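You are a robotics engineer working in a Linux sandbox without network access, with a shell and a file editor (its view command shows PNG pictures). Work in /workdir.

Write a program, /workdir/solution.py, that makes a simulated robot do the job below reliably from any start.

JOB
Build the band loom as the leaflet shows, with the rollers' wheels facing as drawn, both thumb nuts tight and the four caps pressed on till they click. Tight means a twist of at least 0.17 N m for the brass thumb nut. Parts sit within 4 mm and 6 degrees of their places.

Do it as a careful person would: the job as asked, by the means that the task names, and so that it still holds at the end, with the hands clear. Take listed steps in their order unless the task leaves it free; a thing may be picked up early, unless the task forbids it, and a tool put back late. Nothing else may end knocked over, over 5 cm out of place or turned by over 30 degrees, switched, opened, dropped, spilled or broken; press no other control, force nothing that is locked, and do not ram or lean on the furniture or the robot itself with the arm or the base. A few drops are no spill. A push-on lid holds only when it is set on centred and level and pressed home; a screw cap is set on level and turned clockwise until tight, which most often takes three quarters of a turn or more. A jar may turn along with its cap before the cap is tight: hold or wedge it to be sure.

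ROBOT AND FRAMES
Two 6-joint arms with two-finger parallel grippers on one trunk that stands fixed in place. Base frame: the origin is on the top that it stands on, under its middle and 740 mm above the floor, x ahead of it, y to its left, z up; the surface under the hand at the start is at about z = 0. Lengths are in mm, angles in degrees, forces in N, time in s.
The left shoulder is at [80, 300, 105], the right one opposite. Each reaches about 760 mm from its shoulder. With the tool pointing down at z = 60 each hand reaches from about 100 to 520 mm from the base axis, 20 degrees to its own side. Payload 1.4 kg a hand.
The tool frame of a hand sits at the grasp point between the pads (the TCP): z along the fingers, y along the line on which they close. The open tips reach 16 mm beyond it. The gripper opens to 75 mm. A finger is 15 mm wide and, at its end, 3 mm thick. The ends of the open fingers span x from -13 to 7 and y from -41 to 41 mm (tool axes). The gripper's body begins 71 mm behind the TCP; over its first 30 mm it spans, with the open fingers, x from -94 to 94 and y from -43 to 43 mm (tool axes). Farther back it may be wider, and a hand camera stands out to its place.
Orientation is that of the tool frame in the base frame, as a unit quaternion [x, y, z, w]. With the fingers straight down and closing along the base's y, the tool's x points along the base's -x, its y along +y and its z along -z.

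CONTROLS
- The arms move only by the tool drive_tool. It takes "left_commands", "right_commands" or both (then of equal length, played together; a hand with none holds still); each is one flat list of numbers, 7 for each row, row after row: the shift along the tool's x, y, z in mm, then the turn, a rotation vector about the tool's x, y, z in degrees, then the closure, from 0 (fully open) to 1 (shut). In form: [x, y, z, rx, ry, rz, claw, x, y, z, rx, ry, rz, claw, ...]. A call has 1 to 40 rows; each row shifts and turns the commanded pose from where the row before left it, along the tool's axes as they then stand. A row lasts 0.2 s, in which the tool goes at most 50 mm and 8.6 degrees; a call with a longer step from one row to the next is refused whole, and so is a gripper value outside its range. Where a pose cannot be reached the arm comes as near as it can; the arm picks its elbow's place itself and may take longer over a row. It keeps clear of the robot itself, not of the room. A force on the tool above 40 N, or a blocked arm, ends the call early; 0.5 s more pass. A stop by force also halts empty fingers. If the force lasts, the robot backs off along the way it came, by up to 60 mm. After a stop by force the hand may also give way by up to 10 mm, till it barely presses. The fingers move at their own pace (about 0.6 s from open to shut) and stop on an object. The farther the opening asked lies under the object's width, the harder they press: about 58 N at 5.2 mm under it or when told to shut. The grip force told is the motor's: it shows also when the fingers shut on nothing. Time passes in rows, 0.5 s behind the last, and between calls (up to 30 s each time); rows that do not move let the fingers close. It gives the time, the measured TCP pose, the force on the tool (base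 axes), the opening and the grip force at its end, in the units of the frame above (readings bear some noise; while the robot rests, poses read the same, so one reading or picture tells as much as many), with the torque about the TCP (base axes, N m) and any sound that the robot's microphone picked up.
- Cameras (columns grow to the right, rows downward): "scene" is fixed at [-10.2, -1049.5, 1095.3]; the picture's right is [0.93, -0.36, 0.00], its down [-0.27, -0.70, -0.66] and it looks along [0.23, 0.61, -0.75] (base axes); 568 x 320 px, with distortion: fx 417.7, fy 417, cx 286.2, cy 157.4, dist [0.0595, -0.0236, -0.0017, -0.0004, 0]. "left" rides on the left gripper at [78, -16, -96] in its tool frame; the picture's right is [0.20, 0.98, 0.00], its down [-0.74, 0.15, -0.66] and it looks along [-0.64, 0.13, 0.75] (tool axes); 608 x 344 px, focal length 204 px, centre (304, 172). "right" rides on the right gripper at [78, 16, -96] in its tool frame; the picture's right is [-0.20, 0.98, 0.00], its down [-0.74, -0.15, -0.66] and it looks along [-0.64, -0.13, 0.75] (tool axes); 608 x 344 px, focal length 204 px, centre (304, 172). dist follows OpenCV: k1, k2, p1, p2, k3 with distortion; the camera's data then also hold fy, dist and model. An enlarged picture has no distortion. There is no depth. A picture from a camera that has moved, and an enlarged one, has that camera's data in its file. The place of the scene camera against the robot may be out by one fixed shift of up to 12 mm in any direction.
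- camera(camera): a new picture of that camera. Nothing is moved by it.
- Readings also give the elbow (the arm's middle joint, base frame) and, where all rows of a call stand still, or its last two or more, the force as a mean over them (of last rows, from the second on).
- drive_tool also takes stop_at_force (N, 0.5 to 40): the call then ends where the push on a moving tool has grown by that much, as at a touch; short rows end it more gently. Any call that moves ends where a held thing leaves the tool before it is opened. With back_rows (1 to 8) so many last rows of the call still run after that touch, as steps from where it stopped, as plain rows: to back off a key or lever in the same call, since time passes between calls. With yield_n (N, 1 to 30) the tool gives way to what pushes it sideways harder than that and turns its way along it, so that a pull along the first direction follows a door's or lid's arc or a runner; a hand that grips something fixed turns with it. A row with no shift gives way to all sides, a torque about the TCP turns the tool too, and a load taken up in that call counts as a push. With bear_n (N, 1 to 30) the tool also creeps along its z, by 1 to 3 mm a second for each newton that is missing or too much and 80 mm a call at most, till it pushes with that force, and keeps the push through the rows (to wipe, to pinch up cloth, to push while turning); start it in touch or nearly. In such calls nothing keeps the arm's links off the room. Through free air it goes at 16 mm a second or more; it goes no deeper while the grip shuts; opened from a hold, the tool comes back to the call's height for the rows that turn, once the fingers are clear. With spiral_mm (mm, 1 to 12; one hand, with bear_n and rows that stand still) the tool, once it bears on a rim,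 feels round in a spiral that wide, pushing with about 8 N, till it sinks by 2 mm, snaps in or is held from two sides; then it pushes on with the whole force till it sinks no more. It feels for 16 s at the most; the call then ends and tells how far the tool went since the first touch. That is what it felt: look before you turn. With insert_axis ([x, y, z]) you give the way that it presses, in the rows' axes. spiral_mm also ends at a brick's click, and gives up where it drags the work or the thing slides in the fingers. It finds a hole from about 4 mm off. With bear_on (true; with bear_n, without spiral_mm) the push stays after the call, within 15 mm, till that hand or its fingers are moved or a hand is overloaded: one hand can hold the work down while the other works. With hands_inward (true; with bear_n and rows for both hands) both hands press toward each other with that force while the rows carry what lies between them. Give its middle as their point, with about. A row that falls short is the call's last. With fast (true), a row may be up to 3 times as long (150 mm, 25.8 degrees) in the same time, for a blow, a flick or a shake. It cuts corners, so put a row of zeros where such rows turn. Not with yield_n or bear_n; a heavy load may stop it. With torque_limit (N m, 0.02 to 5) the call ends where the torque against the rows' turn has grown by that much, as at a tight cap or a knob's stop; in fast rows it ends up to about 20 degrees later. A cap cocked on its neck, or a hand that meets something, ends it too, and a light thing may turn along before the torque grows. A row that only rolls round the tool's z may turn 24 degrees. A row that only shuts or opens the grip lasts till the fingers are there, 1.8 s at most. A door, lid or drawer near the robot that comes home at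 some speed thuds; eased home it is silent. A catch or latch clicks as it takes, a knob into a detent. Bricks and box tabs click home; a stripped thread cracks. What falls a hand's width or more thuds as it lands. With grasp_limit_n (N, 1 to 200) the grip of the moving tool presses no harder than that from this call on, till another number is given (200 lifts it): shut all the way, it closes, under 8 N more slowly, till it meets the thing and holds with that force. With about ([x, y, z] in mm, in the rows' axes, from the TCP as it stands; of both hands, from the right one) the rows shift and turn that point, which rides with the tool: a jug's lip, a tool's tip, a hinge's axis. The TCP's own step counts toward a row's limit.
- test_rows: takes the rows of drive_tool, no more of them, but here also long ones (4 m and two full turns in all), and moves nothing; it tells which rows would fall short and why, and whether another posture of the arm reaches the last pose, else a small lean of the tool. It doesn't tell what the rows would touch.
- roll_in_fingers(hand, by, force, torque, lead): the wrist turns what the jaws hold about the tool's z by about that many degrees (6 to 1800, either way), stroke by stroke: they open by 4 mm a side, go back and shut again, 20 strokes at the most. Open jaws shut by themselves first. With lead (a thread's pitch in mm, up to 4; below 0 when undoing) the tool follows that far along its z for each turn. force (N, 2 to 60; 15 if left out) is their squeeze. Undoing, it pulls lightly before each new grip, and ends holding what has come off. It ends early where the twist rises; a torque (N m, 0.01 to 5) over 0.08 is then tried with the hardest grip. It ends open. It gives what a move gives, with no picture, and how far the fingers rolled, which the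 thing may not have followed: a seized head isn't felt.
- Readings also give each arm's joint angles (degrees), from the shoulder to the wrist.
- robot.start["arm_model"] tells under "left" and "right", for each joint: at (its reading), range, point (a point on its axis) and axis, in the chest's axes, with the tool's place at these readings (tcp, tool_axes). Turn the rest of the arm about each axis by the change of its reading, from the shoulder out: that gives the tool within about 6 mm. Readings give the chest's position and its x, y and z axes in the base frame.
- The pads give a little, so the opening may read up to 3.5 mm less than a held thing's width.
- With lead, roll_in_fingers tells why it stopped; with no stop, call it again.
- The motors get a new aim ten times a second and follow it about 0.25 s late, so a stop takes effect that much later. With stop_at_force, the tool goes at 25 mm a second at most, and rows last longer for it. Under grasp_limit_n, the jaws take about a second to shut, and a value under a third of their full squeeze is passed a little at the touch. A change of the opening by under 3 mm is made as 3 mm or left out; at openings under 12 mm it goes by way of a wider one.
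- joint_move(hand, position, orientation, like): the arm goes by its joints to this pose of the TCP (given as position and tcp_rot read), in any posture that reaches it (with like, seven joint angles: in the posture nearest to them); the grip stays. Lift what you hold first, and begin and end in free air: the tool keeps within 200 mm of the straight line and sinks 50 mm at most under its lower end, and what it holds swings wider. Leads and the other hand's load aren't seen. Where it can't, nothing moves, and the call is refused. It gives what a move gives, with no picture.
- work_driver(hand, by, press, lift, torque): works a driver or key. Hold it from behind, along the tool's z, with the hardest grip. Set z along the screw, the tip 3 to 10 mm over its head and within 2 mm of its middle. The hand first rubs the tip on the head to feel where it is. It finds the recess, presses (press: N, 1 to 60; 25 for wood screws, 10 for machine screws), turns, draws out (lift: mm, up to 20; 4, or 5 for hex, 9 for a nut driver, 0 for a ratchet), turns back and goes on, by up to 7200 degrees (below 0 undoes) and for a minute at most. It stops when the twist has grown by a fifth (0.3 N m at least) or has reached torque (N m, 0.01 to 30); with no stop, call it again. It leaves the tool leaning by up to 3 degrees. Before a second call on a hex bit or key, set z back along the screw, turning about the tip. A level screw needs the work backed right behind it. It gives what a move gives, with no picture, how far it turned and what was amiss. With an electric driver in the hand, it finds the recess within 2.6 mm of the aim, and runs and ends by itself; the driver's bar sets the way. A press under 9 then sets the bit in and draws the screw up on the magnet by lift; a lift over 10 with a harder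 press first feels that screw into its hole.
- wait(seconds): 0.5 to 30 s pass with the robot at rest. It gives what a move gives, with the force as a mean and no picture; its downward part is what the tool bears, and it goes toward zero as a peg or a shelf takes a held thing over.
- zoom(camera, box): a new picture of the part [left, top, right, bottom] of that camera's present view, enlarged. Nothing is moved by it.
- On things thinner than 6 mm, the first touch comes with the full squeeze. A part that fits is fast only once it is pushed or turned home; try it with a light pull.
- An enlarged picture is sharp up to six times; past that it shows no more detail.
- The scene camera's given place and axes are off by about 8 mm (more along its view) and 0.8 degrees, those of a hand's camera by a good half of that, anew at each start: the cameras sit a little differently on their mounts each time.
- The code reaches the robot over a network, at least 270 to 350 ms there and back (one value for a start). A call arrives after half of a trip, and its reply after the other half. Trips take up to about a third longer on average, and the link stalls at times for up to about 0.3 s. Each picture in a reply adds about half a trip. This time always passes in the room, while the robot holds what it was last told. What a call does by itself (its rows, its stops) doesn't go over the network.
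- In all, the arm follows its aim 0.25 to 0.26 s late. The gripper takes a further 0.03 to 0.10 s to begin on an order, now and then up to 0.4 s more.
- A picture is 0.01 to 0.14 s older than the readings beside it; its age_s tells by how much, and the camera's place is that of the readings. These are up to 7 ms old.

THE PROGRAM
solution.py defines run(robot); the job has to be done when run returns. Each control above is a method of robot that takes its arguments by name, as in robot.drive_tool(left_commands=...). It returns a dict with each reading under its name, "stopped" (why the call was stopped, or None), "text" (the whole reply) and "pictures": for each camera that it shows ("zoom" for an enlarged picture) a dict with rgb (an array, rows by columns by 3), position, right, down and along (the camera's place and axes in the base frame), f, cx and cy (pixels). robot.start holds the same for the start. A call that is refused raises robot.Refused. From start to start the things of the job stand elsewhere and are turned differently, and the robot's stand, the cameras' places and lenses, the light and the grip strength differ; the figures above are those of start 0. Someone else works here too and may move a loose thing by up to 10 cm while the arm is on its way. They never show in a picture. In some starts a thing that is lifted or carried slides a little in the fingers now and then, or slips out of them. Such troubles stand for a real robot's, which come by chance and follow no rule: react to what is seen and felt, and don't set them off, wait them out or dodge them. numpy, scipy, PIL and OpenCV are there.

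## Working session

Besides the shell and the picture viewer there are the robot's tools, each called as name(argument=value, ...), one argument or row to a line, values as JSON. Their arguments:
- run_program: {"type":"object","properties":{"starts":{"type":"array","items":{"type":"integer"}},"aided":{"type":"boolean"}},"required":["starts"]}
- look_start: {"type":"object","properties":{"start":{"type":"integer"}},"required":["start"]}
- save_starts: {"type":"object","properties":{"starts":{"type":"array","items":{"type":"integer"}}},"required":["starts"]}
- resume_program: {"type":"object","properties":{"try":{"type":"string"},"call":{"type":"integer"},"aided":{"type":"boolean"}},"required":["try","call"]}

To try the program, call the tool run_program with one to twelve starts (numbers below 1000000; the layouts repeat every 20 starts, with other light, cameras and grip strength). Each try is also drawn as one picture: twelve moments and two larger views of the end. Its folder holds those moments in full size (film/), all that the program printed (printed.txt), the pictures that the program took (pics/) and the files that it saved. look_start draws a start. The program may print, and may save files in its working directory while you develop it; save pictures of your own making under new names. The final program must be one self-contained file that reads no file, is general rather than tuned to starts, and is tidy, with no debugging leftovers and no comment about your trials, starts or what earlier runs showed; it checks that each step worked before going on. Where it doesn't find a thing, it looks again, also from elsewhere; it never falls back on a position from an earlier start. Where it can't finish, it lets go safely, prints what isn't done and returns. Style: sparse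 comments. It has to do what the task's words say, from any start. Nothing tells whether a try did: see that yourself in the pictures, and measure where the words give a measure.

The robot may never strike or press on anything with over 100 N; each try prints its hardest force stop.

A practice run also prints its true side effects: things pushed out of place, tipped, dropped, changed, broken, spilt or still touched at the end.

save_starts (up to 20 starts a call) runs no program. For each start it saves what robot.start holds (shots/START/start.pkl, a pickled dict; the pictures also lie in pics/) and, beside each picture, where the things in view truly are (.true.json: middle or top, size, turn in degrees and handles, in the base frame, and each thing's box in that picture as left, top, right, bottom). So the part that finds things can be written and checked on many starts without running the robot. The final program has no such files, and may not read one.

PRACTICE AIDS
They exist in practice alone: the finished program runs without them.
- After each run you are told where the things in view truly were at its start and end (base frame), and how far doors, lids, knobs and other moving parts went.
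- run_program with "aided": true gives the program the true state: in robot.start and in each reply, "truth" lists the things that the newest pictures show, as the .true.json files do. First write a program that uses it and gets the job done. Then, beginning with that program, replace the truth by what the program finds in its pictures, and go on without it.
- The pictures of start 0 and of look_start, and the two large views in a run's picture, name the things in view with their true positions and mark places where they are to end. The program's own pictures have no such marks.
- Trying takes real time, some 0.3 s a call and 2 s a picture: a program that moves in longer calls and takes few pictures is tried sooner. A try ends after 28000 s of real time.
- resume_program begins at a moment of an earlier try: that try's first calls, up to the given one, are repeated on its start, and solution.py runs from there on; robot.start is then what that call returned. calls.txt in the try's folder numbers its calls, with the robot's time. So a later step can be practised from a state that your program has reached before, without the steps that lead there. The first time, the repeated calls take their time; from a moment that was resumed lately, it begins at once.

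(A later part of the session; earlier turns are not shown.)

run_program(
  starts=[0,6,4,8,10,11,13,14,16,5,9,23],
)

```text
start 0: the program ran to its end; ended at 1737 s after 1127 calls; force stops 0; side effects: none; picture: runs/034_start0/film.png
truly, at the start (base frame, mm): notched loom post middle [272.0, 159.0, 54.0], turned -94.0 degrees; notched loom post middle [337.0, 155.0, 54.0], turned -94.0 degrees; notched loom post middle [267.0, 77.0, 54.0], turned -94.0 degrees; notched loom post middle [332.0, 73.0, 54.0], turned -94.0 degrees; green cloth roller middle [326.0, -438.0, 30.0], turned -90.0 degrees; red warp roller middle [326.0, -510.0, 30.0], turned -90.0 degrees; white warp comb middle [441.0, 59.0, 47.0], turned -94.0 degrees; orange card pack middle [436.0, 144.0, 37.0], turned -94.0 degrees; brown clamp bar middle [267.0, -613.0, 6.0], turned 95.0 degrees; black post cap middle [457.0, -64.0, 10.0], turned 93.0 degrees; black post cap middle [202.0, -182.0, 10.0], turned -66.0 degrees; black post cap middle [468.0, -285.0, 10.0], turned 172.0 degrees; black post cap middle [451.0, -616.0, 10.0], turned -23.0 degrees; brass thumb nut middle [484.0, -528.0, 15.0], turned 149.0 degrees; brass thumb nut middle [551.0, -555.0, 7.0], turned -97.0 degrees; wooden top ring middle [442.0, 330.0, 22.0], turned -90.0 degrees
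truly, at the end (base frame, mm): notched loom post middle [376.0, -55.0, 55.0], turned -90.0 degrees; notched loom post middle [284.0, -56.0, 55.0], turned -89.0 degrees; notched loom post middle [378.0, -325.0, 55.0], turned -90.0 degrees; green cloth roller middle [325.0, -55.0, 67.0], turned -90.0 degrees; red warp roller middle [327.0, -326.0, 67.0], turned -90.0 degrees; white warp comb middle [332.0, -264.0, 48.0], turned -89.0 degrees; orange card pack middle [331.0, -198.0, 38.0], turned -89.0 degrees; brown clamp bar middle [330.0, -125.0, 73.0], turned 91.0 degrees; black post cap middle [376.0, -55.0, 102.0], turned 90.0 degrees; black post cap middle [284.0, -56.0, 102.0], turned -90.0 degrees; black post cap middle [378.0, -325.0, 102.0], turned 91.0 degrees; brass thumb nut middle [364.0, -124.0, 85.0], turned -114.0 degrees; brass thumb nut middle [296.0, -124.0, 85.0], turned 6.0 degrees; brass dome nut middle [274.0, 385.0, 17.0], turned 90.0 degrees; candle stand base middle [357.0, 530.0, 62.0], turned -90.0 degrees; brass candle cup middle [332.0, 365.0, 25.0], turned -90.0 degrees
truly, parts that move: teal kit box left side turns from 90 (shut) to 0 (open) degrees: 0 at the start, 0 to 0 on the way, 0 at the end; teal kit box left back ear turns from 90 (shut) to 0 (open) degrees: 0 at the start, 0 to 0 on the way, 0 at the end; teal kit box left lid wing turns from 90 (shut) to 0 (open) degrees: 0 at the start, 0 to 0 on the way, 0 at the end
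The loom is built.

start 6: the program ran to its end; ended at 1907 s after 1313 calls; force stops 0; side effects: none; picture: runs/034_start6/film.png
truly, at the start (base frame, mm): notched loom post middle [247.0, 245.0, 54.0], turned -94.0 degrees; notched loom post middle [312.0, 241.0, 54.0], turned -94.0 degrees; notched loom post middle [242.0, 163.0, 54.0], turned -94.0 degrees; notched loom post middle [307.0, 159.0, 54.0], turned -94.0 degrees; green cloth roller middle [245.0, -327.0, 30.0], turned -89.0 degrees; red warp roller middle [245.0, -399.0, 30.0], turned -89.0 degrees; white warp comb middle [416.0, 145.0, 47.0], turned -94.0 degrees; orange card pack middle [412.0, 229.0, 37.0], turned -94.0 degrees; brown clamp bar middle [467.0, -76.0, 6.0], turned -165.0 degrees; black post cap middle [428.0, 39.0, 10.0], turned -4.0 degrees; black post cap middle [128.0, -100.0, 10.0], turned 36.0 degrees; black post cap middle [444.0, -217.0, 10.0], turned 11.0 degrees; black post cap middle [503.0, -224.0, 10.0], turned 129.0 degrees; brass thumb nut middle [349.0, -532.0, 7.0], turned 84.0 degrees; brass thumb nut middle [425.0, -483.0, 7.0], turned 88.0 degrees; green round bead middle [332.0, 375.0, 17.0], turned -90.0 degrees
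truly, at the end (base frame, mm): notched loom post middle [376.0, 42.0, 55.0], turned -90.0 degrees; notched loom post middle [284.0, 42.0, 55.0], turned -90.0 degrees; notched loom post middle [377.0, -228.0, 55.0], turned -90.0 degrees; notched loom post middle [285.0, -228.0, 55.0], turned -90.0 degrees; green cloth roller middle [325.0, 42.0, 67.0], turned -89.0 degrees; red warp roller middle [326.0, -228.0, 67.0], turned -90.0 degrees; white warp comb middle [331.0, -167.0, 48.0], turned 90.0 degrees; orange card pack middle [330.0, -101.0, 38.0], turned -90.0 degrees; brown clamp bar middle [330.0, -27.0, 73.0], turned -90.0 degrees; black post cap middle [376.0, 42.0, 102.0], turned -90.0 degrees; black post cap middle [284.0, 42.0, 102.0], turned 91.0 degrees; black post cap middle [377.0, -228.0, 102.0], turned -90.0 degrees; black post cap middle [285.0, -228.0, 102.0], turned -90.0 degrees; brass thumb nut middle [296.0, -27.0, 85.0], turned -47.0 degrees; brass thumb nut middle [364.0, -27.0, 85.0], turned -128.0 degrees; brass dome nut middle [274.0, 485.0, 17.0], turned 90.0 degrees
truly, parts that move: teal kit box left side turns from 90 (shut) to 0 (open) degrees: 0 at the start, 0 to 0 on the way, 0 at the end; teal kit box left lid wing turns from 90 (shut) to 0 (open) degrees: 0 at the start, 0 to 0 on the way, 0 at the end; teal kit box left back ear turns from 90 (shut) to 0 (open) degrees: 0 at the start, 0 to 0 on the way, 0 at the end
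93 the bar is not where it was
1212 the comb does not go in
The loom is built.

start 4: the program ran to its end; ended at 2244 s after 1986 calls; force stops 0; side effects: none; picture: runs/034_start4/film.png
truly, at the start (base frame, mm): notched loom post middle [258.0, 220.0, 54.0], turned -92.0 degrees; notched loom post middle [323.0, 217.0, 54.0], turned -92.0 degrees; notched loom post middle [255.0, 138.0, 54.0], turned -92.0 degrees; notched loom post middle [319.0, 135.0, 54.0], turned -92.0 degrees; green cloth roller middle [326.0, -388.0, 30.0], turned -90.0 degrees; red warp roller middle [326.0, -460.0, 30.0], turned -90.0 degrees; white warp comb middle [429.0, 124.0, 47.0], turned -92.0 degrees; orange card pack middle [423.0, 208.0, 37.0], turned -92.0 degrees; brown clamp bar middle [462.0, -389.0, 14.0], turned -90.0 degrees; black post cap middle [441.0, -221.0, 10.0], turned -40.0 degrees; black post cap middle [515.0, -277.0, 10.0], turned -78.0 degrees; brass thumb nut middle [228.0, -368.0, 9.0], turned 14.0 degrees; brass thumb nut middle [364.0, -538.0, 7.0], turned -86.0 degrees; green round bead middle [332.0, 325.0, 17.0], turned -90.0 degrees; wooden top ring middle [442.0, 380.0, 22.0], turned -90.0 degrees; grey parts board middle [382.0, 380.0, 9.0], turned -90.0 degrees
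truly, at the end (base frame, mm): notched loom post middle [378.0, -6.0, 55.0], turned -90.0 degrees; notched loom post middle [287.0, -276.0, 55.0], turned -90.0 degrees; green cloth roller middle [328.0, -6.0, 67.0], turned -90.0 degrees; red warp roller middle [327.0, -276.0, 67.0], turned -90.0 degrees; white warp comb middle [332.0, -214.0, 48.0], turned -90.0 degrees; orange card pack middle [333.0, -149.0, 38.0], turned 90.0 degrees; brown clamp bar middle [332.0, -74.0, 73.0], turned -90.0 degrees; black post cap middle [286.0, -6.0, 102.0], turned -90.0 degrees; black post cap middle [287.0, -276.0, 102.0], turned -90.0 degrees; black post cap middle [378.0, -6.0, 102.0], turned 90.0 degrees; brass candle cup middle [332.0, 415.0, 25.0], turned -90.0 degrees; blue parts board middle [384.0, -424.0, 16.0], turned -90.0 degrees; candle stand base middle [357.0, 580.0, 62.0], turned -90.0 degrees; grey parts board middle [382.0, 380.0, 9.0], turned -90.0 degrees; wooden top ring middle [442.0, 380.0, 22.0], turned -90.0 degrees; teal kit box left side middle [251.0, -707.0, 2.0], turned to 0.0 degrees (shut 90.0, open 0.0)
truly, parts that move: teal kit box left side turns from 90 (shut) to 0 (open) degrees: 0 at the start, 0 to 0 on the way, 0 at the end; teal kit box left back ear turns from 90 (shut) to 0 (open) degrees: 0 at the start, 0 to 0 on the way, 0 at the end; teal kit box left lid wing turns from 90 (shut) to 0 (open) degrees: 0 at the start, 0 to 0 on the way, 0 at the end
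176 the nut lies otherwise than planned
242 the fingers can't get round the nut
296 the nut lies otherwise than planned
331 the fingers can't get round the nut
516 no nut is within reach
590 the nut lies otherwise than planned
636 the nut lies otherwise than planned
680 no nut is within reach
793 the nut lies otherwise than planned
855 the fingers can't get round the nut
918 the fingers can't get round the nut
The loom is built.

start 8: the program ran to its end; ended at 1985 s after 1318 calls; force stops 0; side effects: none; picture: runs/034_start8/film.png
truly, at the start (base frame, mm): notched loom post middle [153.0, 157.0, 54.0], turned -89.0 degrees; notched loom post middle [218.0, 158.0, 54.0], turned -89.0 degrees; notched loom post middle [154.0, 75.0, 54.0], turned -89.0 degrees; notched loom post middle [219.0, 76.0, 54.0], turned -89.0 degrees; green cloth roller middle [225.0, -437.0, 30.0], turned -92.0 degrees; red warp roller middle [222.0, -509.0, 30.0], turned -92.0 degrees; white warp comb middle [329.0, 70.0, 47.0], turned -89.0 degrees; brown clamp bar middle [361.0, -443.0, 14.0], turned -92.0 degrees; black post cap middle [363.0, -62.0, 10.0], turned 139.0 degrees; black post cap middle [341.0, -122.0, 10.0], turned -172.0 degrees; black post cap middle [343.0, -230.0, 10.0], turned 100.0 degrees; black post cap middle [373.0, -174.0, 10.0], turned 139.0 degrees; brass thumb nut middle [392.0, -266.0, 7.0], turned 25.0 degrees; brass thumb nut middle [343.0, -614.0, 7.0], turned 33.0 degrees; wooden top ring middle [342.0, 330.0, 22.0], turned -90.0 degrees; loom leaflet middle [545.0, -323.0, 133.0], turned -91.0 degrees
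truly, at the end (base frame, mm): notched loom post middle [278.0, -57.0, 55.0], turned -90.0 degrees; notched loom post middle [187.0, -328.0, 55.0], turned -90.0 degrees; notched loom post middle [279.0, -327.0, 55.0], turned -90.0 degrees; green cloth roller middle [227.0, -58.0, 67.0], turned -90.0 degrees; red warp roller middle [228.0, -328.0, 67.0], turned -90.0 degrees; white warp comb middle [233.0, -267.0, 48.0], turned -90.0 degrees; orange card pack middle [232.0, -201.0, 38.0], turned -89.0 degrees; brown clamp bar middle [232.0, -127.0, 73.0], turned -90.0 degrees; black post cap middle [278.0, -57.0, 102.0], turned -90.0 degrees; black post cap middle [187.0, -328.0, 102.0], turned 90.0 degrees; black post cap middle [279.0, -327.0, 102.0], turned 90.0 degrees; brass thumb nut middle [266.0, -127.0, 85.0], turned 79.0 degrees; blue parts board middle [280.0, -475.0, 16.0], turned -92.0 degrees; grey parts board middle [282.0, 330.0, 9.0], turned -90.0 degrees; wooden top ring middle [342.0, 330.0, 22.0], turned -90.0 degrees; green round bead middle [232.0, 275.0, 17.0], turned -90.0 degrees
truly, parts that move: teal kit box left lid wing turns from 90 (shut) to 0 (open) degrees: 0 at the start, 0 to 0 on the way, 0 at the end; teal kit box left back ear turns from 90 (shut) to 0 (open) degrees: 0 at the start, 0 to 0 on the way, 0 at the end
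773 the cap is not where it was
The loom is built.

start 10: the program ran to its end; ended at 1596 s after 1026 calls; force stops 0; side effects: none; picture: runs/034_start10/film.png
truly, at the start (base frame, mm): notched loom post middle [264.0, 164.0, 54.0], turned -96.0 degrees; notched loom post middle [329.0, 158.0, 54.0], turned -96.0 degrees; notched loom post middle [256.0, 83.0, 54.0], turned -96.0 degrees; notched loom post middle [321.0, 76.0, 54.0], turned -96.0 degrees; green cloth roller middle [309.0, -426.0, 30.0], turned -93.0 degrees; red warp roller middle [305.0, -498.0, 30.0], turned -93.0 degrees; white warp comb middle [430.0, 59.0, 47.0], turned -96.0 degrees; orange card pack middle [428.0, 143.0, 37.0], turned -96.0 degrees; brown clamp bar middle [444.0, -434.0, 14.0], turned -93.0 degrees; black post cap middle [498.0, -166.0, 10.0], turned 158.0 degrees; black post cap middle [468.0, -223.0, 10.0], turned 141.0 degrees; black post cap middle [210.0, -223.0, 10.0], turned -39.0 degrees; black post cap middle [461.0, -116.0, 10.0], turned -98.0 degrees; brass thumb nut middle [536.0, -599.0, 7.0], turned 120.0 degrees; brass thumb nut middle [323.0, -603.0, 7.0], turned -166.0 degrees; wooden top ring middle [442.0, 330.0, 22.0], turned -90.0 degrees
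truly, at the end (base frame, mm): notched loom post middle [376.0, -56.0, 55.0], turned -90.0 degrees; notched loom post middle [284.0, -57.0, 55.0], turned -90.0 degrees; notched loom post middle [378.0, -326.0, 55.0], turned -90.0 degrees; notched loom post middle [285.0, -326.0, 55.0], turned 90.0 degrees; green cloth roller middle [324.0, -57.0, 67.0], turned -89.0 degrees; red warp roller middle [327.0, -326.0, 67.0], turned -90.0 degrees; white warp comb middle [332.0, -265.0, 48.0], turned -89.0 degrees; orange card pack middle [331.0, -199.0, 38.0], turned -90.0 degrees; brown clamp bar middle [330.0, -126.0, 73.0], turned -90.0 degrees; black post cap middle [284.0, -57.0, 102.0], turned 90.0 degrees; black post cap middle [285.0, -326.0, 102.0], turned 90.0 degrees; black post cap middle [378.0, -326.0, 102.0], turned -90.0 degrees; black post cap middle [376.0, -56.0, 102.0], turned -90.0 degrees; brass thumb nut middle [365.0, -125.0, 85.0], turned -110.0 degrees; brass thumb nut middle [297.0, -125.0, 85.0], turned 46.0 degrees; brass dome nut middle [274.0, 385.0, 17.0], turned 90.0 degrees
truly, parts that move: teal kit box left lid wing turns from 90 (shut) to 0 (open) degrees: 0 at the start, 0 to 0 on the way, 0 at the end
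121 the fingers can't get round the nut
The loom is built.

start 11: the program ran to its end; ended at 2120 s after 1812 calls; force stops 0; side effects: none; picture: runs/034_start11/film.png
truly, at the start (base frame, mm): notched loom post middle [260.0, 259.0, 54.0], turned -93.0 degrees; notched loom post middle [325.0, 256.0, 54.0], turned -93.0 degrees; notched loom post middle [255.0, 177.0, 54.0], turned -93.0 degrees; notched loom post middle [320.0, 174.0, 54.0], turned -93.0 degrees; green cloth roller middle [326.0, -338.0, 30.0], turned -90.0 degrees; red warp roller middle [326.0, -410.0, 30.0], turned -90.0 degrees; white warp comb middle [430.0, 161.0, 47.0], turned -93.0 degrees; orange card pack middle [424.0, 245.0, 37.0], turned -93.0 degrees; brown clamp bar middle [467.0, -221.0, 6.0], turned 116.0 degrees; black post cap middle [451.0, -118.0, 10.0], turned 132.0 degrees; black post cap middle [472.0, -51.0, 10.0], turned -2.0 degrees; black post cap middle [470.0, -498.0, 10.0], turned -71.0 degrees; brass thumb nut middle [451.0, -377.0, 15.0], turned -129.0 degrees; brass thumb nut middle [201.0, -348.0, 7.0], turned 35.0 degrees; blue parts board middle [382.0, -375.0, 16.0], turned -90.0 degrees; green round bead middle [332.0, 375.0, 17.0], turned -90.0 degrees
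truly, at the end (base frame, mm): notched loom post middle [379.0, 45.0, 55.0], turned -90.0 degrees; notched loom post middle [378.0, -224.0, 55.0], turned -90.0 degrees; notched loom post middle [286.0, -224.0, 55.0], turned -90.0 degrees; green cloth roller middle [328.0, 45.0, 67.0], turned -90.0 degrees; red warp roller middle [328.0, -224.0, 67.0], turned -90.0 degrees; white warp comb middle [332.0, -163.0, 48.0], turned -90.0 degrees; orange card pack middle [333.0, -97.0, 38.0], turned -90.0 degrees; brown clamp bar middle [333.0, -24.0, 73.0], turned 91.0 degrees; black post cap middle [378.0, -224.0, 102.0], turned 89.0 degrees; black post cap middle [379.0, 45.0, 102.0], turned -90.0 degrees; black post cap middle [286.0, -224.0, 102.0], turned 90.0 degrees; brass thumb nut middle [299.0, -24.0, 85.0], turned -29.0 degrees; brass thumb nut middle [367.0, -24.0, 85.0], turned 79.0 degrees; brass dome nut middle [274.0, 485.0, 17.0], turned 90.0 degrees; brass dome nut middle [274.0, 430.0, 17.0], turned 90.0 degrees; brass candle cup middle [332.0, 465.0, 25.0], turned -90.0 degrees
truly, parts that move: teal kit box left front ear turns from 90 (shut) to 0 (open) degrees: -0 at the start, -0 to -0 on the way, -0 at the end; teal kit box left side turns from 90 (shut) to 0 (open) degrees: 0 at the start, 0 to 0 on the way, 0 at the end
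1346 the cap is not where it was
The loom is built.

start 13: the program ran to its end; ended at 1736 s after 1139 calls; force stops 0; side effects: none; picture: runs/034_start13/film.png
truly, at the start (base frame, mm): notched loom post middle [271.0, 250.0, 54.0], turned -92.0 degrees; notched loom post middle [336.0, 248.0, 54.0], turned -92.0 degrees; notched loom post middle [333.0, 166.0, 54.0], turned -92.0 degrees; green cloth roller middle [326.0, -338.0, 30.0], turned -90.0 degrees; red warp roller middle [326.0, -410.0, 30.0], turned -90.0 degrees; white warp comb middle [442.0, 155.0, 47.0], turned -92.0 degrees; orange card pack middle [436.0, 239.0, 37.0], turned -92.0 degrees; brown clamp bar middle [462.0, -339.0, 14.0], turned -90.0 degrees; black post cap middle [486.0, -251.0, 10.0], turned -129.0 degrees; black post cap middle [194.0, -150.0, 10.0], turned -127.0 degrees; black post cap middle [436.0, -180.0, 10.0], turned 65.0 degrees; black post cap middle [486.0, -125.0, 10.0], turned -148.0 degrees; brass thumb nut middle [304.0, -520.0, 7.0], turned 148.0 degrees; brass thumb nut middle [494.0, 33.0, 7.0], turned -101.0 degrees; blue parts board middle [382.0, -375.0, 16.0], turned -90.0 degrees; green round bead middle [332.0, 375.0, 17.0], turned -90.0 degrees
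truly, at the end (base frame, mm): notched loom post middle [376.0, 44.0, 55.0], turned -90.0 degrees; notched loom post middle [284.0, 44.0, 55.0], turned -90.0 degrees; notched loom post middle [378.0, -225.0, 55.0], turned -90.0 degrees; notched loom post middle [286.0, -226.0, 55.0], turned -90.0 degrees; green cloth roller middle [326.0, 44.0, 67.0], turned -89.0 degrees; red warp roller middle [325.0, -226.0, 67.0], turned -90.0 degrees; white warp comb middle [331.0, -165.0, 48.0], turned -90.0 degrees; orange card pack middle [331.0, -99.0, 38.0], turned -90.0 degrees; brown clamp bar middle [331.0, -25.0, 73.0], turned -91.0 degrees; black post cap middle [286.0, -226.0, 102.0], turned -89.0 degrees; black post cap middle [284.0, 44.0, 102.0], turned -90.0 degrees; black post cap middle [378.0, -225.0, 102.0], turned 90.0 degrees; black post cap middle [376.0, 44.0, 102.0], turned -90.0 degrees; brass thumb nut middle [297.0, -25.0, 85.0], turned -89.0 degrees; brass thumb nut middle [365.0, -25.0, 85.0], turned -97.0 degrees; brass dome nut middle [274.0, 485.0, 17.0], turned 90.0 degrees
truly, parts that move: teal kit box left side turns from 90 (shut) to 0 (open) degrees: 0 at the start, 0 to 0 on the way, 0 at the end; teal kit box left back ear turns from 90 (shut) to 0 (open) degrees: 0 at the start, 0 to 0 on the way, 0 at the end
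712 stopped in row 4 (right hand): the held thing left the tool; the commanded pose is now the measured one
The loom is built.

start 14: the program ran to its end; ended at 1830 s after 1120 calls; force stops 0; side effects: none; picture: runs/034_start14/film.png
truly, at the start (base frame, mm): notched loom post middle [262.0, 318.0, 54.0], turned -95.0 degrees; notched loom post middle [326.0, 312.0, 54.0], turned -95.0 degrees; notched loom post middle [254.0, 236.0, 54.0], turned -95.0 degrees; notched loom post middle [319.0, 230.0, 54.0], turned -95.0 degrees; green cloth roller middle [326.0, -288.0, 30.0], turned -90.0 degrees; red warp roller middle [326.0, -360.0, 30.0], turned -90.0 degrees; white warp comb middle [427.0, 213.0, 47.0], turned -95.0 degrees; orange card pack middle [425.0, 297.0, 37.0], turned -95.0 degrees; brown clamp bar middle [493.0, -144.0, 6.0], turned -16.0 degrees; black post cap middle [484.0, 60.0, 10.0], turned -118.0 degrees; black post cap middle [429.0, 22.0, 10.0], turned 51.0 degrees; black post cap middle [436.0, -192.0, 10.0], turned -77.0 degrees; black post cap middle [189.0, -56.0, 10.0], turned 55.0 degrees; brass thumb nut middle [463.0, -37.0, 7.0], turned 62.0 degrees; brass thumb nut middle [289.0, -468.0, 7.0], turned -117.0 degrees; blue parts board middle [382.0, -325.0, 16.0], turned -90.0 degrees
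truly, at the end (base frame, mm): notched loom post middle [378.0, 96.0, 55.0], turned -90.0 degrees; notched loom post middle [287.0, 96.0, 55.0], turned -90.0 degrees; notched loom post middle [378.0, -175.0, 55.0], turned -90.0 degrees; notched loom post middle [286.0, -174.0, 55.0], turned -90.0 degrees; green cloth roller middle [328.0, 96.0, 67.0], turned -89.0 degrees; red warp roller middle [326.0, -174.0, 67.0], turned -90.0 degrees; white warp comb middle [332.0, -114.0, 48.0], turned -90.0 degrees; orange card pack middle [333.0, -47.0, 38.0], turned -90.0 degrees; brown clamp bar middle [333.0, 26.0, 73.0], turned -90.0 degrees; black post cap middle [287.0, 96.0, 102.0], turned -91.0 degrees; black post cap middle [286.0, -174.0, 102.0], turned 89.0 degrees; black post cap middle [378.0, -175.0, 102.0], turned 90.0 degrees; brass thumb nut middle [366.0, 26.0, 85.0], turned 149.0 degrees; brass thumb nut middle [298.0, 27.0, 85.0], turned 110.0 degrees; brass dome nut middle [274.0, 480.0, 17.0], turned 90.0 degrees; brass dome nut middle [274.0, 425.0, 17.0], turned 90.0 degrees
truly, parts that move: teal kit box left side turns from 90 (shut) to 0 (open) degrees: 0 at the start, 0 to 0 on the way, 0 at the end; teal kit box left back ear turns from 90 (shut) to 0 (open) degrees: 0 at the start, 0 to 0 on the way, 0 at the end; teal kit box left front ear turns from 90 (shut) to 0 (open) degrees: -0 at the start, -0 to -0 on the way, -0 at the end
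973 row 17 steps farther than a row can; nothing moved
The loom is built.

start 16: the program ran to its end; ended at 1884 s after 1330 calls; force stops 0; side effects: none; picture: runs/034_start16/film.png
truly, at the start (base frame, mm): notched loom post middle [198.0, 219.0, 54.0], turned -92.0 degrees; notched loom post middle [263.0, 216.0, 54.0], turned -92.0 degrees; notched loom post middle [195.0, 137.0, 54.0], turned -92.0 degrees; notched loom post middle [260.0, 134.0, 54.0], turned -92.0 degrees; green cloth roller middle [276.0, -388.0, 30.0], turned -90.0 degrees; red warp roller middle [276.0, -460.0, 30.0], turned -90.0 degrees; white warp comb middle [369.0, 123.0, 47.0], turned -92.0 degrees; orange card pack middle [363.0, 207.0, 37.0], turned -92.0 degrees; brown clamp bar middle [415.0, -451.0, 14.0], turned 105.0 degrees; black post cap middle [457.0, -38.0, 10.0], turned 58.0 degrees; black post cap middle [455.0, -239.0, 10.0], turned -21.0 degrees; black post cap middle [381.0, -109.0, 10.0], turned 15.0 degrees; black post cap middle [162.0, -233.0, 10.0], turned -124.0 degrees; brass thumb nut middle [192.0, -572.0, 7.0], turned -27.0 degrees; brass thumb nut middle [425.0, -569.0, 7.0], turned 9.0 degrees; wooden top ring middle [392.0, 380.0, 22.0], turned -90.0 degrees
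truly, at the end (base frame, mm): notched loom post middle [329.0, -5.0, 55.0], turned -90.0 degrees; notched loom post middle [329.0, -275.0, 55.0], turned -90.0 degrees; notched loom post middle [237.0, -275.0, 55.0], turned -90.0 degrees; green cloth roller middle [278.0, -6.0, 67.0], turned -90.0 degrees; red warp roller middle [278.0, -275.0, 67.0], turned -90.0 degrees; white warp comb middle [283.0, -214.0, 48.0], turned -90.0 degrees; orange card pack middle [282.0, -148.0, 38.0], turned -90.0 degrees; brown clamp bar middle [283.0, -75.0, 73.0], turned 90.0 degrees; black post cap middle [329.0, -5.0, 102.0], turned 89.0 degrees; black post cap middle [237.0, -6.0, 102.0], turned 90.0 degrees; black post cap middle [329.0, -275.0, 102.0], turned -90.0 degrees; brass thumb nut middle [248.0, -74.0, 85.0], turned -162.0 degrees; brass thumb nut middle [316.0, -74.0, 85.0], turned 92.0 degrees; brass candle cup middle [282.0, 415.0, 25.0], turned -90.0 degrees; green round bead middle [282.0, 325.0, 17.0], turned -90.0 degrees; blue parts board middle [332.0, -425.0, 16.0], turned -90.0 degrees
truly, parts that move: teal kit box left lid wing turns from 90 (shut) to 0 (open) degrees: 0 at the start, 0 to 0 on the way, 0 at the end; teal kit box left side turns from 90 (shut) to 0 (open) degrees: 0 at the start, 0 to 0 on the way, 0 at the end
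699 the post is not seen in the fingers
1007 stopped in row 21 (right hand): the arm was blocked (arm near the robot's body); the commanded pose is now the measured one
The loom is built.

start 5: the program ran to its end; ended at 1638 s after 1110 calls; force stops 0; side effects: none; picture: runs/034_start5/film.png
truly, at the start (base frame, mm): notched loom post middle [256.0, 329.0, 54.0], turned -87.0 degrees; notched loom post middle [321.0, 332.0, 54.0], turned -87.0 degrees; notched loom post middle [261.0, 247.0, 54.0], turned -87.0 degrees; notched loom post middle [326.0, 250.0, 54.0], turned -87.0 degrees; green cloth roller middle [312.0, -271.0, 30.0], turned -106.0 degrees; red warp roller middle [293.0, -340.0, 30.0], turned -106.0 degrees; white warp comb middle [436.0, 249.0, 47.0], turned -87.0 degrees; orange card pack middle [421.0, 333.0, 37.0], turned -87.0 degrees; brown clamp bar middle [443.0, -309.0, 14.0], turned -106.0 degrees; black post cap middle [209.0, 53.0, 10.0], turned 22.0 degrees; black post cap middle [488.0, 108.0, 10.0], turned 171.0 degrees; black post cap middle [459.0, 22.0, 10.0], turned 19.0 degrees; black post cap middle [563.0, -376.0, 10.0], turned -140.0 degrees; brass thumb nut middle [507.0, -57.0, 7.0], turned -53.0 degrees; brass thumb nut middle [439.0, -55.0, 7.0], turned 97.0 degrees; blue parts rack middle [364.0, 293.0, 10.0], turned -87.0 degrees
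truly, at the end (base frame, mm): notched loom post middle [286.0, 146.0, 55.0], turned -90.0 degrees; notched loom post middle [286.0, -124.0, 55.0], turned -90.0 degrees; notched loom post middle [378.0, -124.0, 55.0], turned -90.0 degrees; green cloth roller middle [327.0, 146.0, 67.0], turned -90.0 degrees; red warp roller middle [328.0, -124.0, 67.0], turned -89.0 degrees; white warp comb middle [332.0, -63.0, 48.0], turned -90.0 degrees; orange card pack middle [332.0, 4.0, 38.0], turned -90.0 degrees; brown clamp bar middle [332.0, 77.0, 73.0], turned -90.0 degrees; black post cap middle [378.0, -124.0, 102.0], turned 90.0 degrees; black post cap middle [286.0, -124.0, 102.0], turned -90.0 degrees; brass thumb nut middle [366.0, 77.0, 85.0], turned 54.0 degrees; brass thumb nut middle [298.0, 77.0, 85.0], turned 115.0 degrees; green round bead middle [332.0, 475.0, 17.0], turned -90.0 degrees; teal kit box left side middle [251.0, -557.0, 2.0], turned to 0.0 degrees (shut 90.0, open 0.0); teal kit box left front ear middle [163.0, -557.0, 2.0], turned to -0.0 degrees (shut 90.0, open 0.0); teal kit box left back ear middle [336.0, -557.0, 2.0], turned to 0.0 degrees (shut 90.0, open 0.0)
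truly, parts that move: teal kit box left side turns from 90 (shut) to 0 (open) degrees: 0 at the start, 0 to 0 on the way, 0 at the end; teal kit box left back ear turns from 90 (shut) to 0 (open) degrees: 0 at the start, 0 to 0 on the way, 0 at the end; teal kit box left lid wing turns from 90 (shut) to 0 (open) degrees: 0 at the start, 0 to 0 on the way, 0 at the end; teal kit box left front ear turns from 90 (shut) to 0 (open) degrees: -0 at the start, -0 to -0 on the way, -0 at the end
128 the nut is not where it was
821 the fingers can't get round the cap
The loom is built.

start 9: the program ran to its end; ended at 1700 s after 1067 calls; force stops 0; side effects: none; picture: runs/034_start9/film.png
truly, at the start (base frame, mm): notched loom post middle [262.0, 266.0, 54.0], turned -92.0 degrees; notched loom post middle [327.0, 264.0, 54.0], turned -92.0 degrees; notched loom post middle [259.0, 184.0, 54.0], turned -92.0 degrees; green cloth roller middle [316.0, -336.0, 30.0], turned -89.0 degrees; red warp roller middle [317.0, -408.0, 30.0], turned -89.0 degrees; white warp comb middle [433.0, 171.0, 47.0], turned -92.0 degrees; orange card pack middle [427.0, 255.0, 37.0], turned -92.0 degrees; brown clamp bar middle [324.0, -510.0, 6.0], turned 129.0 degrees; black post cap middle [182.0, -102.0, 10.0], turned 143.0 degrees; black post cap middle [221.0, -36.0, 10.0], turned -115.0 degrees; black post cap middle [508.0, -82.0, 10.0], turned -157.0 degrees; black post cap middle [479.0, -220.0, 10.0], turned 112.0 degrees; brass thumb nut middle [467.0, -134.0, 7.0], turned -159.0 degrees; brass thumb nut middle [478.0, -510.0, 7.0], turned 5.0 degrees; blue parts rack middle [365.0, 221.0, 10.0], turned -92.0 degrees; blue parts board middle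 [373.0, -371.0, 16.0], turned -89.0 degrees
truly, at the end (base frame, mm): notched loom post middle [378.0, 47.0, 55.0], turned -90.0 degrees; notched loom post middle [286.0, 47.0, 55.0], turned -90.0 degrees; notched loom post middle [286.0, -223.0, 55.0], turned -90.0 degrees; green cloth roller middle [328.0, 47.0, 67.0], turned -90.0 degrees; red warp roller middle [326.0, -223.0, 67.0], turned -90.0 degrees; white warp comb middle [332.0, -162.0, 48.0], turned -90.0 degrees; orange card pack middle [332.0, -97.0, 38.0], turned -90.0 degrees; brown clamp bar middle [331.0, -22.0, 73.0], turned 90.0 degrees; black post cap middle [378.0, -223.0, 102.0], turned 90.0 degrees; black post cap middle [286.0, 47.0, 102.0], turned -90.0 degrees; black post cap middle [286.0, -223.0, 102.0], turned 90.0 degrees; brass thumb nut middle [366.0, -22.0, 85.0], turned -74.0 degrees; brass thumb nut middle [298.0, -22.0, 85.0], turned 66.0 degrees; green round bead middle [332.0, 375.0, 17.0], turned -90.0 degrees; grey parts board middle [382.0, 430.0, 9.0], turned -90.0 degrees; blue parts board middle [373.0, -372.0, 16.0], turned -89.0 degrees
truly, parts that move: teal kit box left side turns from 90 (shut) to 0 (open) degrees: 0 at the start, 0 to 0 on the way, 0 at the end; teal kit box left back ear turns from 90 (shut) to 0 (open) degrees: 0 at the start, 0 to 0 on the way, 0 at the end; teal kit box left lid wing turns from 90 (shut) to 0 (open) degrees: 0 at the start, 0 to 0 on the way, 0 at the end
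294 the nut is not where it was
The loom is built.

start 23: the program ran to its end; ended at 1648 s after 1056 calls; force stops 0; side effects: none; picture: runs/034_start23/film.png
truly, at the start (base frame, mm): notched loom post middle [240.0, 164.0, 54.0], turned -91.0 degrees; notched loom post middle [305.0, 163.0, 54.0], turned -91.0 degrees; notched loom post middle [238.0, 82.0, 54.0], turned -91.0 degrees; notched loom post middle [303.0, 81.0, 54.0], turned -91.0 degrees; green cloth roller middle [326.0, -438.0, 30.0], turned -90.0 degrees; red warp roller middle [326.0, -510.0, 30.0], turned -90.0 degrees; white warp comb middle [413.0, 71.0, 47.0], turned -91.0 degrees; orange card pack middle [405.0, 155.0, 37.0], turned -91.0 degrees; brown clamp bar middle [198.0, -355.0, 6.0], turned -45.0 degrees; black post cap middle [439.0, -13.0, 10.0], turned 0.0 degrees; black post cap middle [430.0, -336.0, 10.0], turned 45.0 degrees; black post cap middle [489.0, -175.0, 10.0], turned 23.0 degrees; black post cap middle [466.0, -275.0, 10.0], turned -61.0 degrees; brass thumb nut middle [345.0, -386.0, 9.0], turned -11.0 degrees; brass thumb nut middle [378.0, -612.0, 7.0], turned -71.0 degrees; wooden top ring middle [442.0, 330.0, 22.0], turned -90.0 degrees
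truly, at the end (base frame, mm): notched loom post middle [381.0, -52.0, 55.0], turned -90.0 degrees; notched loom post middle [289.0, -51.0, 55.0], turned -90.0 degrees; notched loom post middle [379.0, -322.0, 55.0], turned -90.0 degrees; notched loom post middle [287.0, -322.0, 55.0], turned -90.0 degrees; green cloth roller middle [330.0, -52.0, 67.0], turned -90.0 degrees; red warp roller middle [328.0, -322.0, 67.0], turned -90.0 degrees; white warp comb middle [333.0, -261.0, 48.0], turned -90.0 degrees; orange card pack middle [334.0, -195.0, 38.0], turned -91.0 degrees; brown clamp bar middle [334.0, -121.0, 73.0], turned -90.0 degrees; black post cap middle [381.0, -52.0, 102.0], turned 90.0 degrees; black post cap middle [287.0, -322.0, 102.0], turned 90.0 degrees; black post cap middle [289.0, -51.0, 102.0], turned 90.0 degrees; black post cap middle [379.0, -322.0, 102.0], turned -91.0 degrees; brass thumb nut middle [368.0, -121.0, 85.0], turned -19.0 degrees; brass thumb nut middle [300.0, -121.0, 85.0], turned -168.0 degrees; brass dome nut middle [274.0, 385.0, 17.0], turned 90.0 degrees
198 the nut lies otherwise than planned
208 the nut lies otherwise than planned
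216 the nut lies otherwise than planned
234 the fingers can't get round the nut
The loom is built.
```

View /workdir/runs/034_start4/film.png

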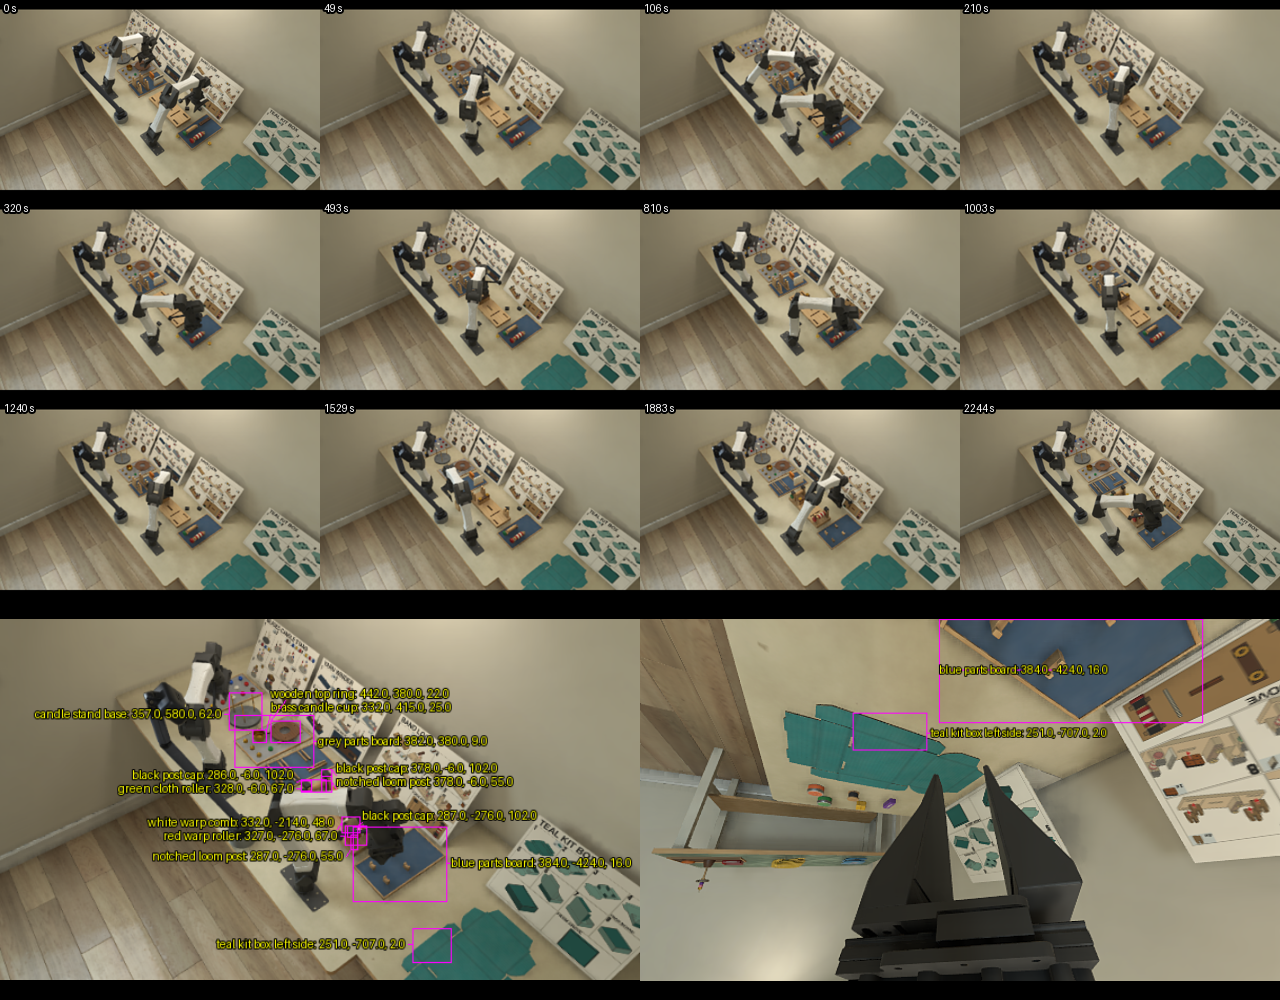

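```bash
cd /workdir; cat src/h_hand.py
```

```text
class Stroke:
    """Moves a tool up and down over the pose T, and learns by how much the joints lag on the way down."""

    def __init__(self, hand, T):
        self.hand, self.T, self.asked = hand, T, 0.0
        down = self.angles(0) - self.angles(20)
        self.moving = abs(down) > 0.6
        self.lead = np.sign(down) * hand.FRICTION * self.moving

    def angles(self, height):
        q = self.hand.arm.angles(shifted(self.T, height * Z), self.hand.way)
        if self.hand.chain.margin(q) < -2:
            raise Trouble("out of reach")
        return q

    def offset(self):
        return ((self.hand.tool - self.T) @ self.hand.in_tool)[:3, 3]

    def height(self):
        return self.offset()[2]

    def miss(self):
        """How far the part's foot is off sideways, at its worst corner."""
        corners = self.hand.load.kind.shape.corners()
        here, there = (apply(T @ self.hand.in_tool, corners) for T in (self.hand.tool, self.T))
        return norm((here - there)[there[:, 2] < there[:, 2].min() + 6, :2]).max()

    def go(self, *heights):
        commands = [self.hand.cmd]
        for height in heights:
            commands += self.hand.rows([commands[-1], self.angles(height) + self.lead], 4.5, 3)
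            commands.append(commands[-1])
        self.asked = heights[-1]
        self.hand.send(commands[1:])

    def steer(self, T, gain, yaw=0.0):
        """Takes a new aim, with the part turned by this yaw."""
        self.lead += gain * (self.angles(self.asked) - self.hand.q)
        T = T @ self.hand.in_tool
        self.T = pose(T[:3, 3], rot(Z, yaw) @ T[:3, :3]) @ inv(self.hand.in_tool)
        self.lead = np.where(self.moving, self.lead, self.hand.lead_to(self.angles(self.asked)))
        log("steer", self.height(), "miss", self.miss())

    def sink(self, depth):
        """Goes down, with a light push, for as long as the part follows."""
        while True:
            before = self.height()
            self.go(max(before - 11, -depth))
            log("  sink", before, self.height(), self.miss(), self.hand.force)
            if self.asked == -depth or before - self.height() < 2.5:
                return

    def press(self, force):
        q = self.angles(0)
        q = q + force * self.hand.bearing(q)
        self.hand.send(self.hand.rows([self.hand.cmd, q], 4.5, 3) + [q])

    def click(self, most):
        """Presses harder and harder, and eases off again, till a click is heard."""
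        for force in (*range(11, most, 3), 8):
            if not self.hand.clicked:
                self.press(force)
                log("  press", force, self.hand.force, self.hand.clicked)
        return self.hand.clicked


class Search:
    """How likely it is that a hole lies at each place round the aim, which is least sure along the line of sight."""
    PLACES = grid((-3, 3), (-3, 3), 0.4)

    def __init__(self, sight):
        along = sight * (1, 1, 0) / norm(sight[:2])
        self.chance = np.exp(-0.5 * ((self.PLACES @ along / 1.3) ** 2 + (self.PLACES @ np.cross(Z, along) / 0.7) ** 2))

    def near(self, place):
        return np.exp(-norm(self.PLACES - place) ** 2)

    def likeliest(self):
        return max([np.zeros(3), *self.PLACES], key=lambda place: self.near(place) @ self.chance)

    def failed(self, wanted, landed):
        self.chance *= (1 - 0.7 * self.near(landed)) * (1 - 0.3 * self.near(wanted))


class Handler(Workshop):
    """Picks parts up, carries them and feels them into their places."""

    def sight_part(self, hand, part, shift, turn):
        """Corrects the pose of a part that lies before the hand, unless it is hidden; marks it as lost if it isn't there."""
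        kind, T, covers = part.kind, part.pose, self.things(part)
        if Obstacles(covers).cover(hand.tool @ hand.mount, kind.top(T)) > 0.7:
            return False
        view = hand.look(apply(T, kind.shape.corners() + shift * np.sign(kind.shape.corners())))
        for wide in (False, True):
            if wide:
                middle, yaws = apply(T, kind.mark) * (1, 1, 0), np.arange(-24, 25, 8)
                T = match(view, kind, pose(T[2, 3] * Z, T[:3, :3]), middle, 24, covers, yaws)[1]
                if T is None:
                    break
            fit = fit_lying(view, kind, T, shift, turn, covers)
            colour, _ = colour_match(view, kind, fit.pose, covers)
            log("part", kind.name, round(fit.score, 2), fit.count, round(colour, 2), untwist(inv(part.pose) @ view.camera @ fit.pose), show=(view, fit))
            if fit.score > 0.68 and colour > 0.4 or fit.score > 0.92 and fit.count > 40:
                part.pose = view.camera @ fit.pose
                return True
        part.lost = True
        raise Trouble(f"the {kind.name} is not where it was")

    def sight_load(self, view, slack=0.6):
        """Measures how the held part sits in the fingers, where it may have slid."""
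        hand, hidden = view.hand, view.hidden(self.things())
        if not hand.holds(hand.hold.width):
            raise Trouble(f"the {hand.load.kind.name} is not held as it should be")

        def fit_from(T, slack):
            spread = adjoint(inv(T)) @ np.diag([2.5 * slack, 0.5, 2.5 * slack, 0.7, 3 * slack, 0.7])
            return Fit(view.pictures, hand.load.kind.shape, inv(hand.mount) @ T, spread, hidden)

        fit, wide = fit_from(hand.in_tool, slack), fit_from(hand.in_tool, 2.5)
        margin = 0.03 + 3 / max(fit.count, 15)
        fit = wide if wide.score > fit.score + margin else fit
        for drop, turn in itertools.product(np.arange(0, 1.4 * hand.slide(), 9), (0, -15, 15)):
            if fit.score < 0.9:
                slid = fit_from(shifted(pose(R=rot(Y, turn)) @ hand.in_tool, -drop * hand.tool[2, :3] * (1, 0, 1)), 2)
                fit = slid if slid.score > max(fit.score + margin, 0.8) and slid.count > 15 else fit
        log("load", round(fit.score, 2), fit.count, untwist(hand.mount @ fit.pose @ inv(hand.in_tool)), show=(view, fit))
        if fit.score < (0.55 if hand.load.kind in (GREEN, RED) else 0.65):
            raise Trouble(f"the {hand.load.kind.name} is not seen in the fingers")
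        hand.in_tool = hand.mount @ fit.pose

    def load_points(self, hand):
        return apply(hand.tool @ hand.in_tool, hand.load.kind.shape.corners())

    def pick(self, part, grip):
        hand, planned = grip.hand, part.pose
        part.tried.append(grip)
        self.latest = part
        self.park(self.hands[hand is self.left])
        self.travel(hand, hand.angles(backed(planned @ grip.approach, grip.stand_off)), 75)
        seen = self.sight_part(hand, part, 5, 4)
        if gap(planned, part.pose)[0] > 12 or gap(planned, part.pose)[1] > 12:
            raise Trouble(f"the {part.kind.name} lies otherwise than planned")
        hand.sync()
        hand.line(backed(part.pose @ grip.approach, grip.stand_off - 15))
        seen |= self.sight_part(hand, part, *(2, 2) if seen else (5, 4))
        T = part.pose @ grip.approach
        hand.line(backed(T, grip.stand_off - 18), opening=grip.opening)
        hand.line(backed(T, 1.5))
        hand.settle(T, 0.8, 0.6)
        log("settled", gap(hand.tool, T))
        part.lost = not seen
        if gap(hand.tool, T)[0] > 3.5:
            raise Trouble(f"the fingers can't get round the {part.kind.name}")
        hand.set_opening(0)
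        centred = inv(grip.pose)
        part.pose = T @ centred
        log("shut", hand.opening, untwist(inv(T) @ hand.tool))
        if not hand.holds(grip.width):
            self.let_go(hand, grip)
            raise Trouble(f"the fingers missed the {part.kind.name}")
        hand.load, hand.hold, part.lost = part, grip, False
        self.left.clicked = self.right.clicked = False
        hand.in_tool = shifted(centred, (inv(hand.tool) @ part.pose - centred)[:3, 3] * (1, 0, 1))
        hand.line(shifted(hand.tool, (40 + hand.slide()) * Z))
        self.sight_load(hand.look(self.load_points(hand)))

    def hover(self, hand, T, height):
        """Carries the held part to above T, so high that it hits nothing should it slide down in the fingers."""
        self.travel(hand, hand.angles(shifted(T @ inv(hand.in_tool), (height + max(25, 12 + hand.slide())) * Z)))
        hand.sync()

    def let_go(self, hand, grip):
        hand.relax()
        hand.load = None
        hand.set_opening(grip.opening)
        hand.line(backed(hand.tool, grip.stand_off))

    def set_down(self, hand, T):
        """Stands the held part on the table."""
        part = hand.load
        self.hover(hand, T, 5)
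        self.sight_load(hand.look(self.load_points(hand)))
        stroke = Stroke(hand, T @ inv(hand.in_tool))
        stroke.go(20, 8)
        stroke.steer(stroke.T, 0.8)
        stroke.go(-5)
        log("down", stroke.height())
        stands = hand.tool @ hand.in_tool
        part.pose = flat(*stands[:2, 3], T[2, 3], yaw_of(stands @ inv(T))) @ pose(R=T[:3, :3])
        self.let_go(hand, hand.hold)
        part.tried = []
        self.sight_part(hand, part, 3, 3)

    def aim(self, hand, goal, level=np.inf):
        """Looks at the base and the held part together; gives the tool's pose that puts the part at the goal.

        level says how far over the rim the part is; once inside, too little of it shows to measure it afresh."""
        around = apply(self.base, goal[:3, 3] * (1, 1, 0) + block((-45, 45), (-45, 45), (DECK,)))
        view = hand.look(np.r_[self.load_points(hand), around])
        self.sight_load(view, 0.6 if level > -4 else 0.15)
        base = self.sight_base(view)
        log("off", untwist(inv(base @ goal) @ hand.tool @ hand.in_tool))
        return base @ goal @ inv(hand.in_tool)

    def insert(self, hand, goal, step):
        """Feels the held part in. Where it lands on a rim, it is lifted and aimed at the next likeliest place."""
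        self.hover(hand, self.base @ goal, step.entry)
        stroke, level, drift, presses = Stroke(hand, self.aim(hand, goal)), step.entry, np.zeros(3), 0
        search = Search((stroke.T @ hand.in_tool - stroke.T @ hand.mount)[:3, 3])
        for k in range(24):
            wanted = search.likeliest()
            stroke.T = shifted(stroke.T, wanted + drift)
            stroke.go(*level + np.array((18, 6) if level > step.entry - 3 else (8, 4)))
            T = shifted(self.aim(hand, goal, stroke.height() - step.entry), wanted + drift)
            stroke.steer(T, 0.8 if k < 2 else 0.5, self.random.normal() * np.clip(0.06 * (k - 3), 0, 0.4))
            if stroke.miss() > 1.5 + norm(drift) and k % 4 < 3:
                continue
            stroke.sink(step.depth)
            stroke.T = self.aim(hand, goal, stroke.height() - step.entry)
            level, landed = min(stroke.height(), step.entry), stroke.offset() * (1, 1, 0)
            log("sunk", level, wanted, landed, drift)
            if level < step.inside:
                presses += 1
                if step.kind is not CAP or stroke.click(min(21 + 3 * presses, 36)):
                    return stroke
            search.failed(wanted, landed)
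            drift = np.clip(0.8 * drift - 0.4 * (landed - wanted), -1, 1)
        raise Trouble(f"the {hand.load.kind.name} does not go in")

    def sight_fitted(self, hand, part):
        """Measures a built-in part against the base: (its pose on the base, its pose as seen)."""
        shape = part.kind.shape
        view = hand.look(apply(self.place_of(part), shape.corners() * 1.3))
        base = self.sight_base(view)
        spread = resting_spread(part.goal, 1.2, 0.01 if part.kind is NUT else 1, 3, 1.2)
        fit = Fit(view.pictures, shape, inv(view.camera) @ base @ part.goal, spread, view.hidden(self.things(part)))
        seen = view.camera @ fit.pose
        log("fitted", part.kind.name, fit.score, fit.count, untwist(inv(base) @ seen), show=(view, fit))
        if fit.score < 0.6:
            part.pose, part.goal, part.lost = self.place_of(part), None, True
            raise Trouble(f"the {part.kind.name} is not in its place")
        return inv(base) @ seen, seen
```

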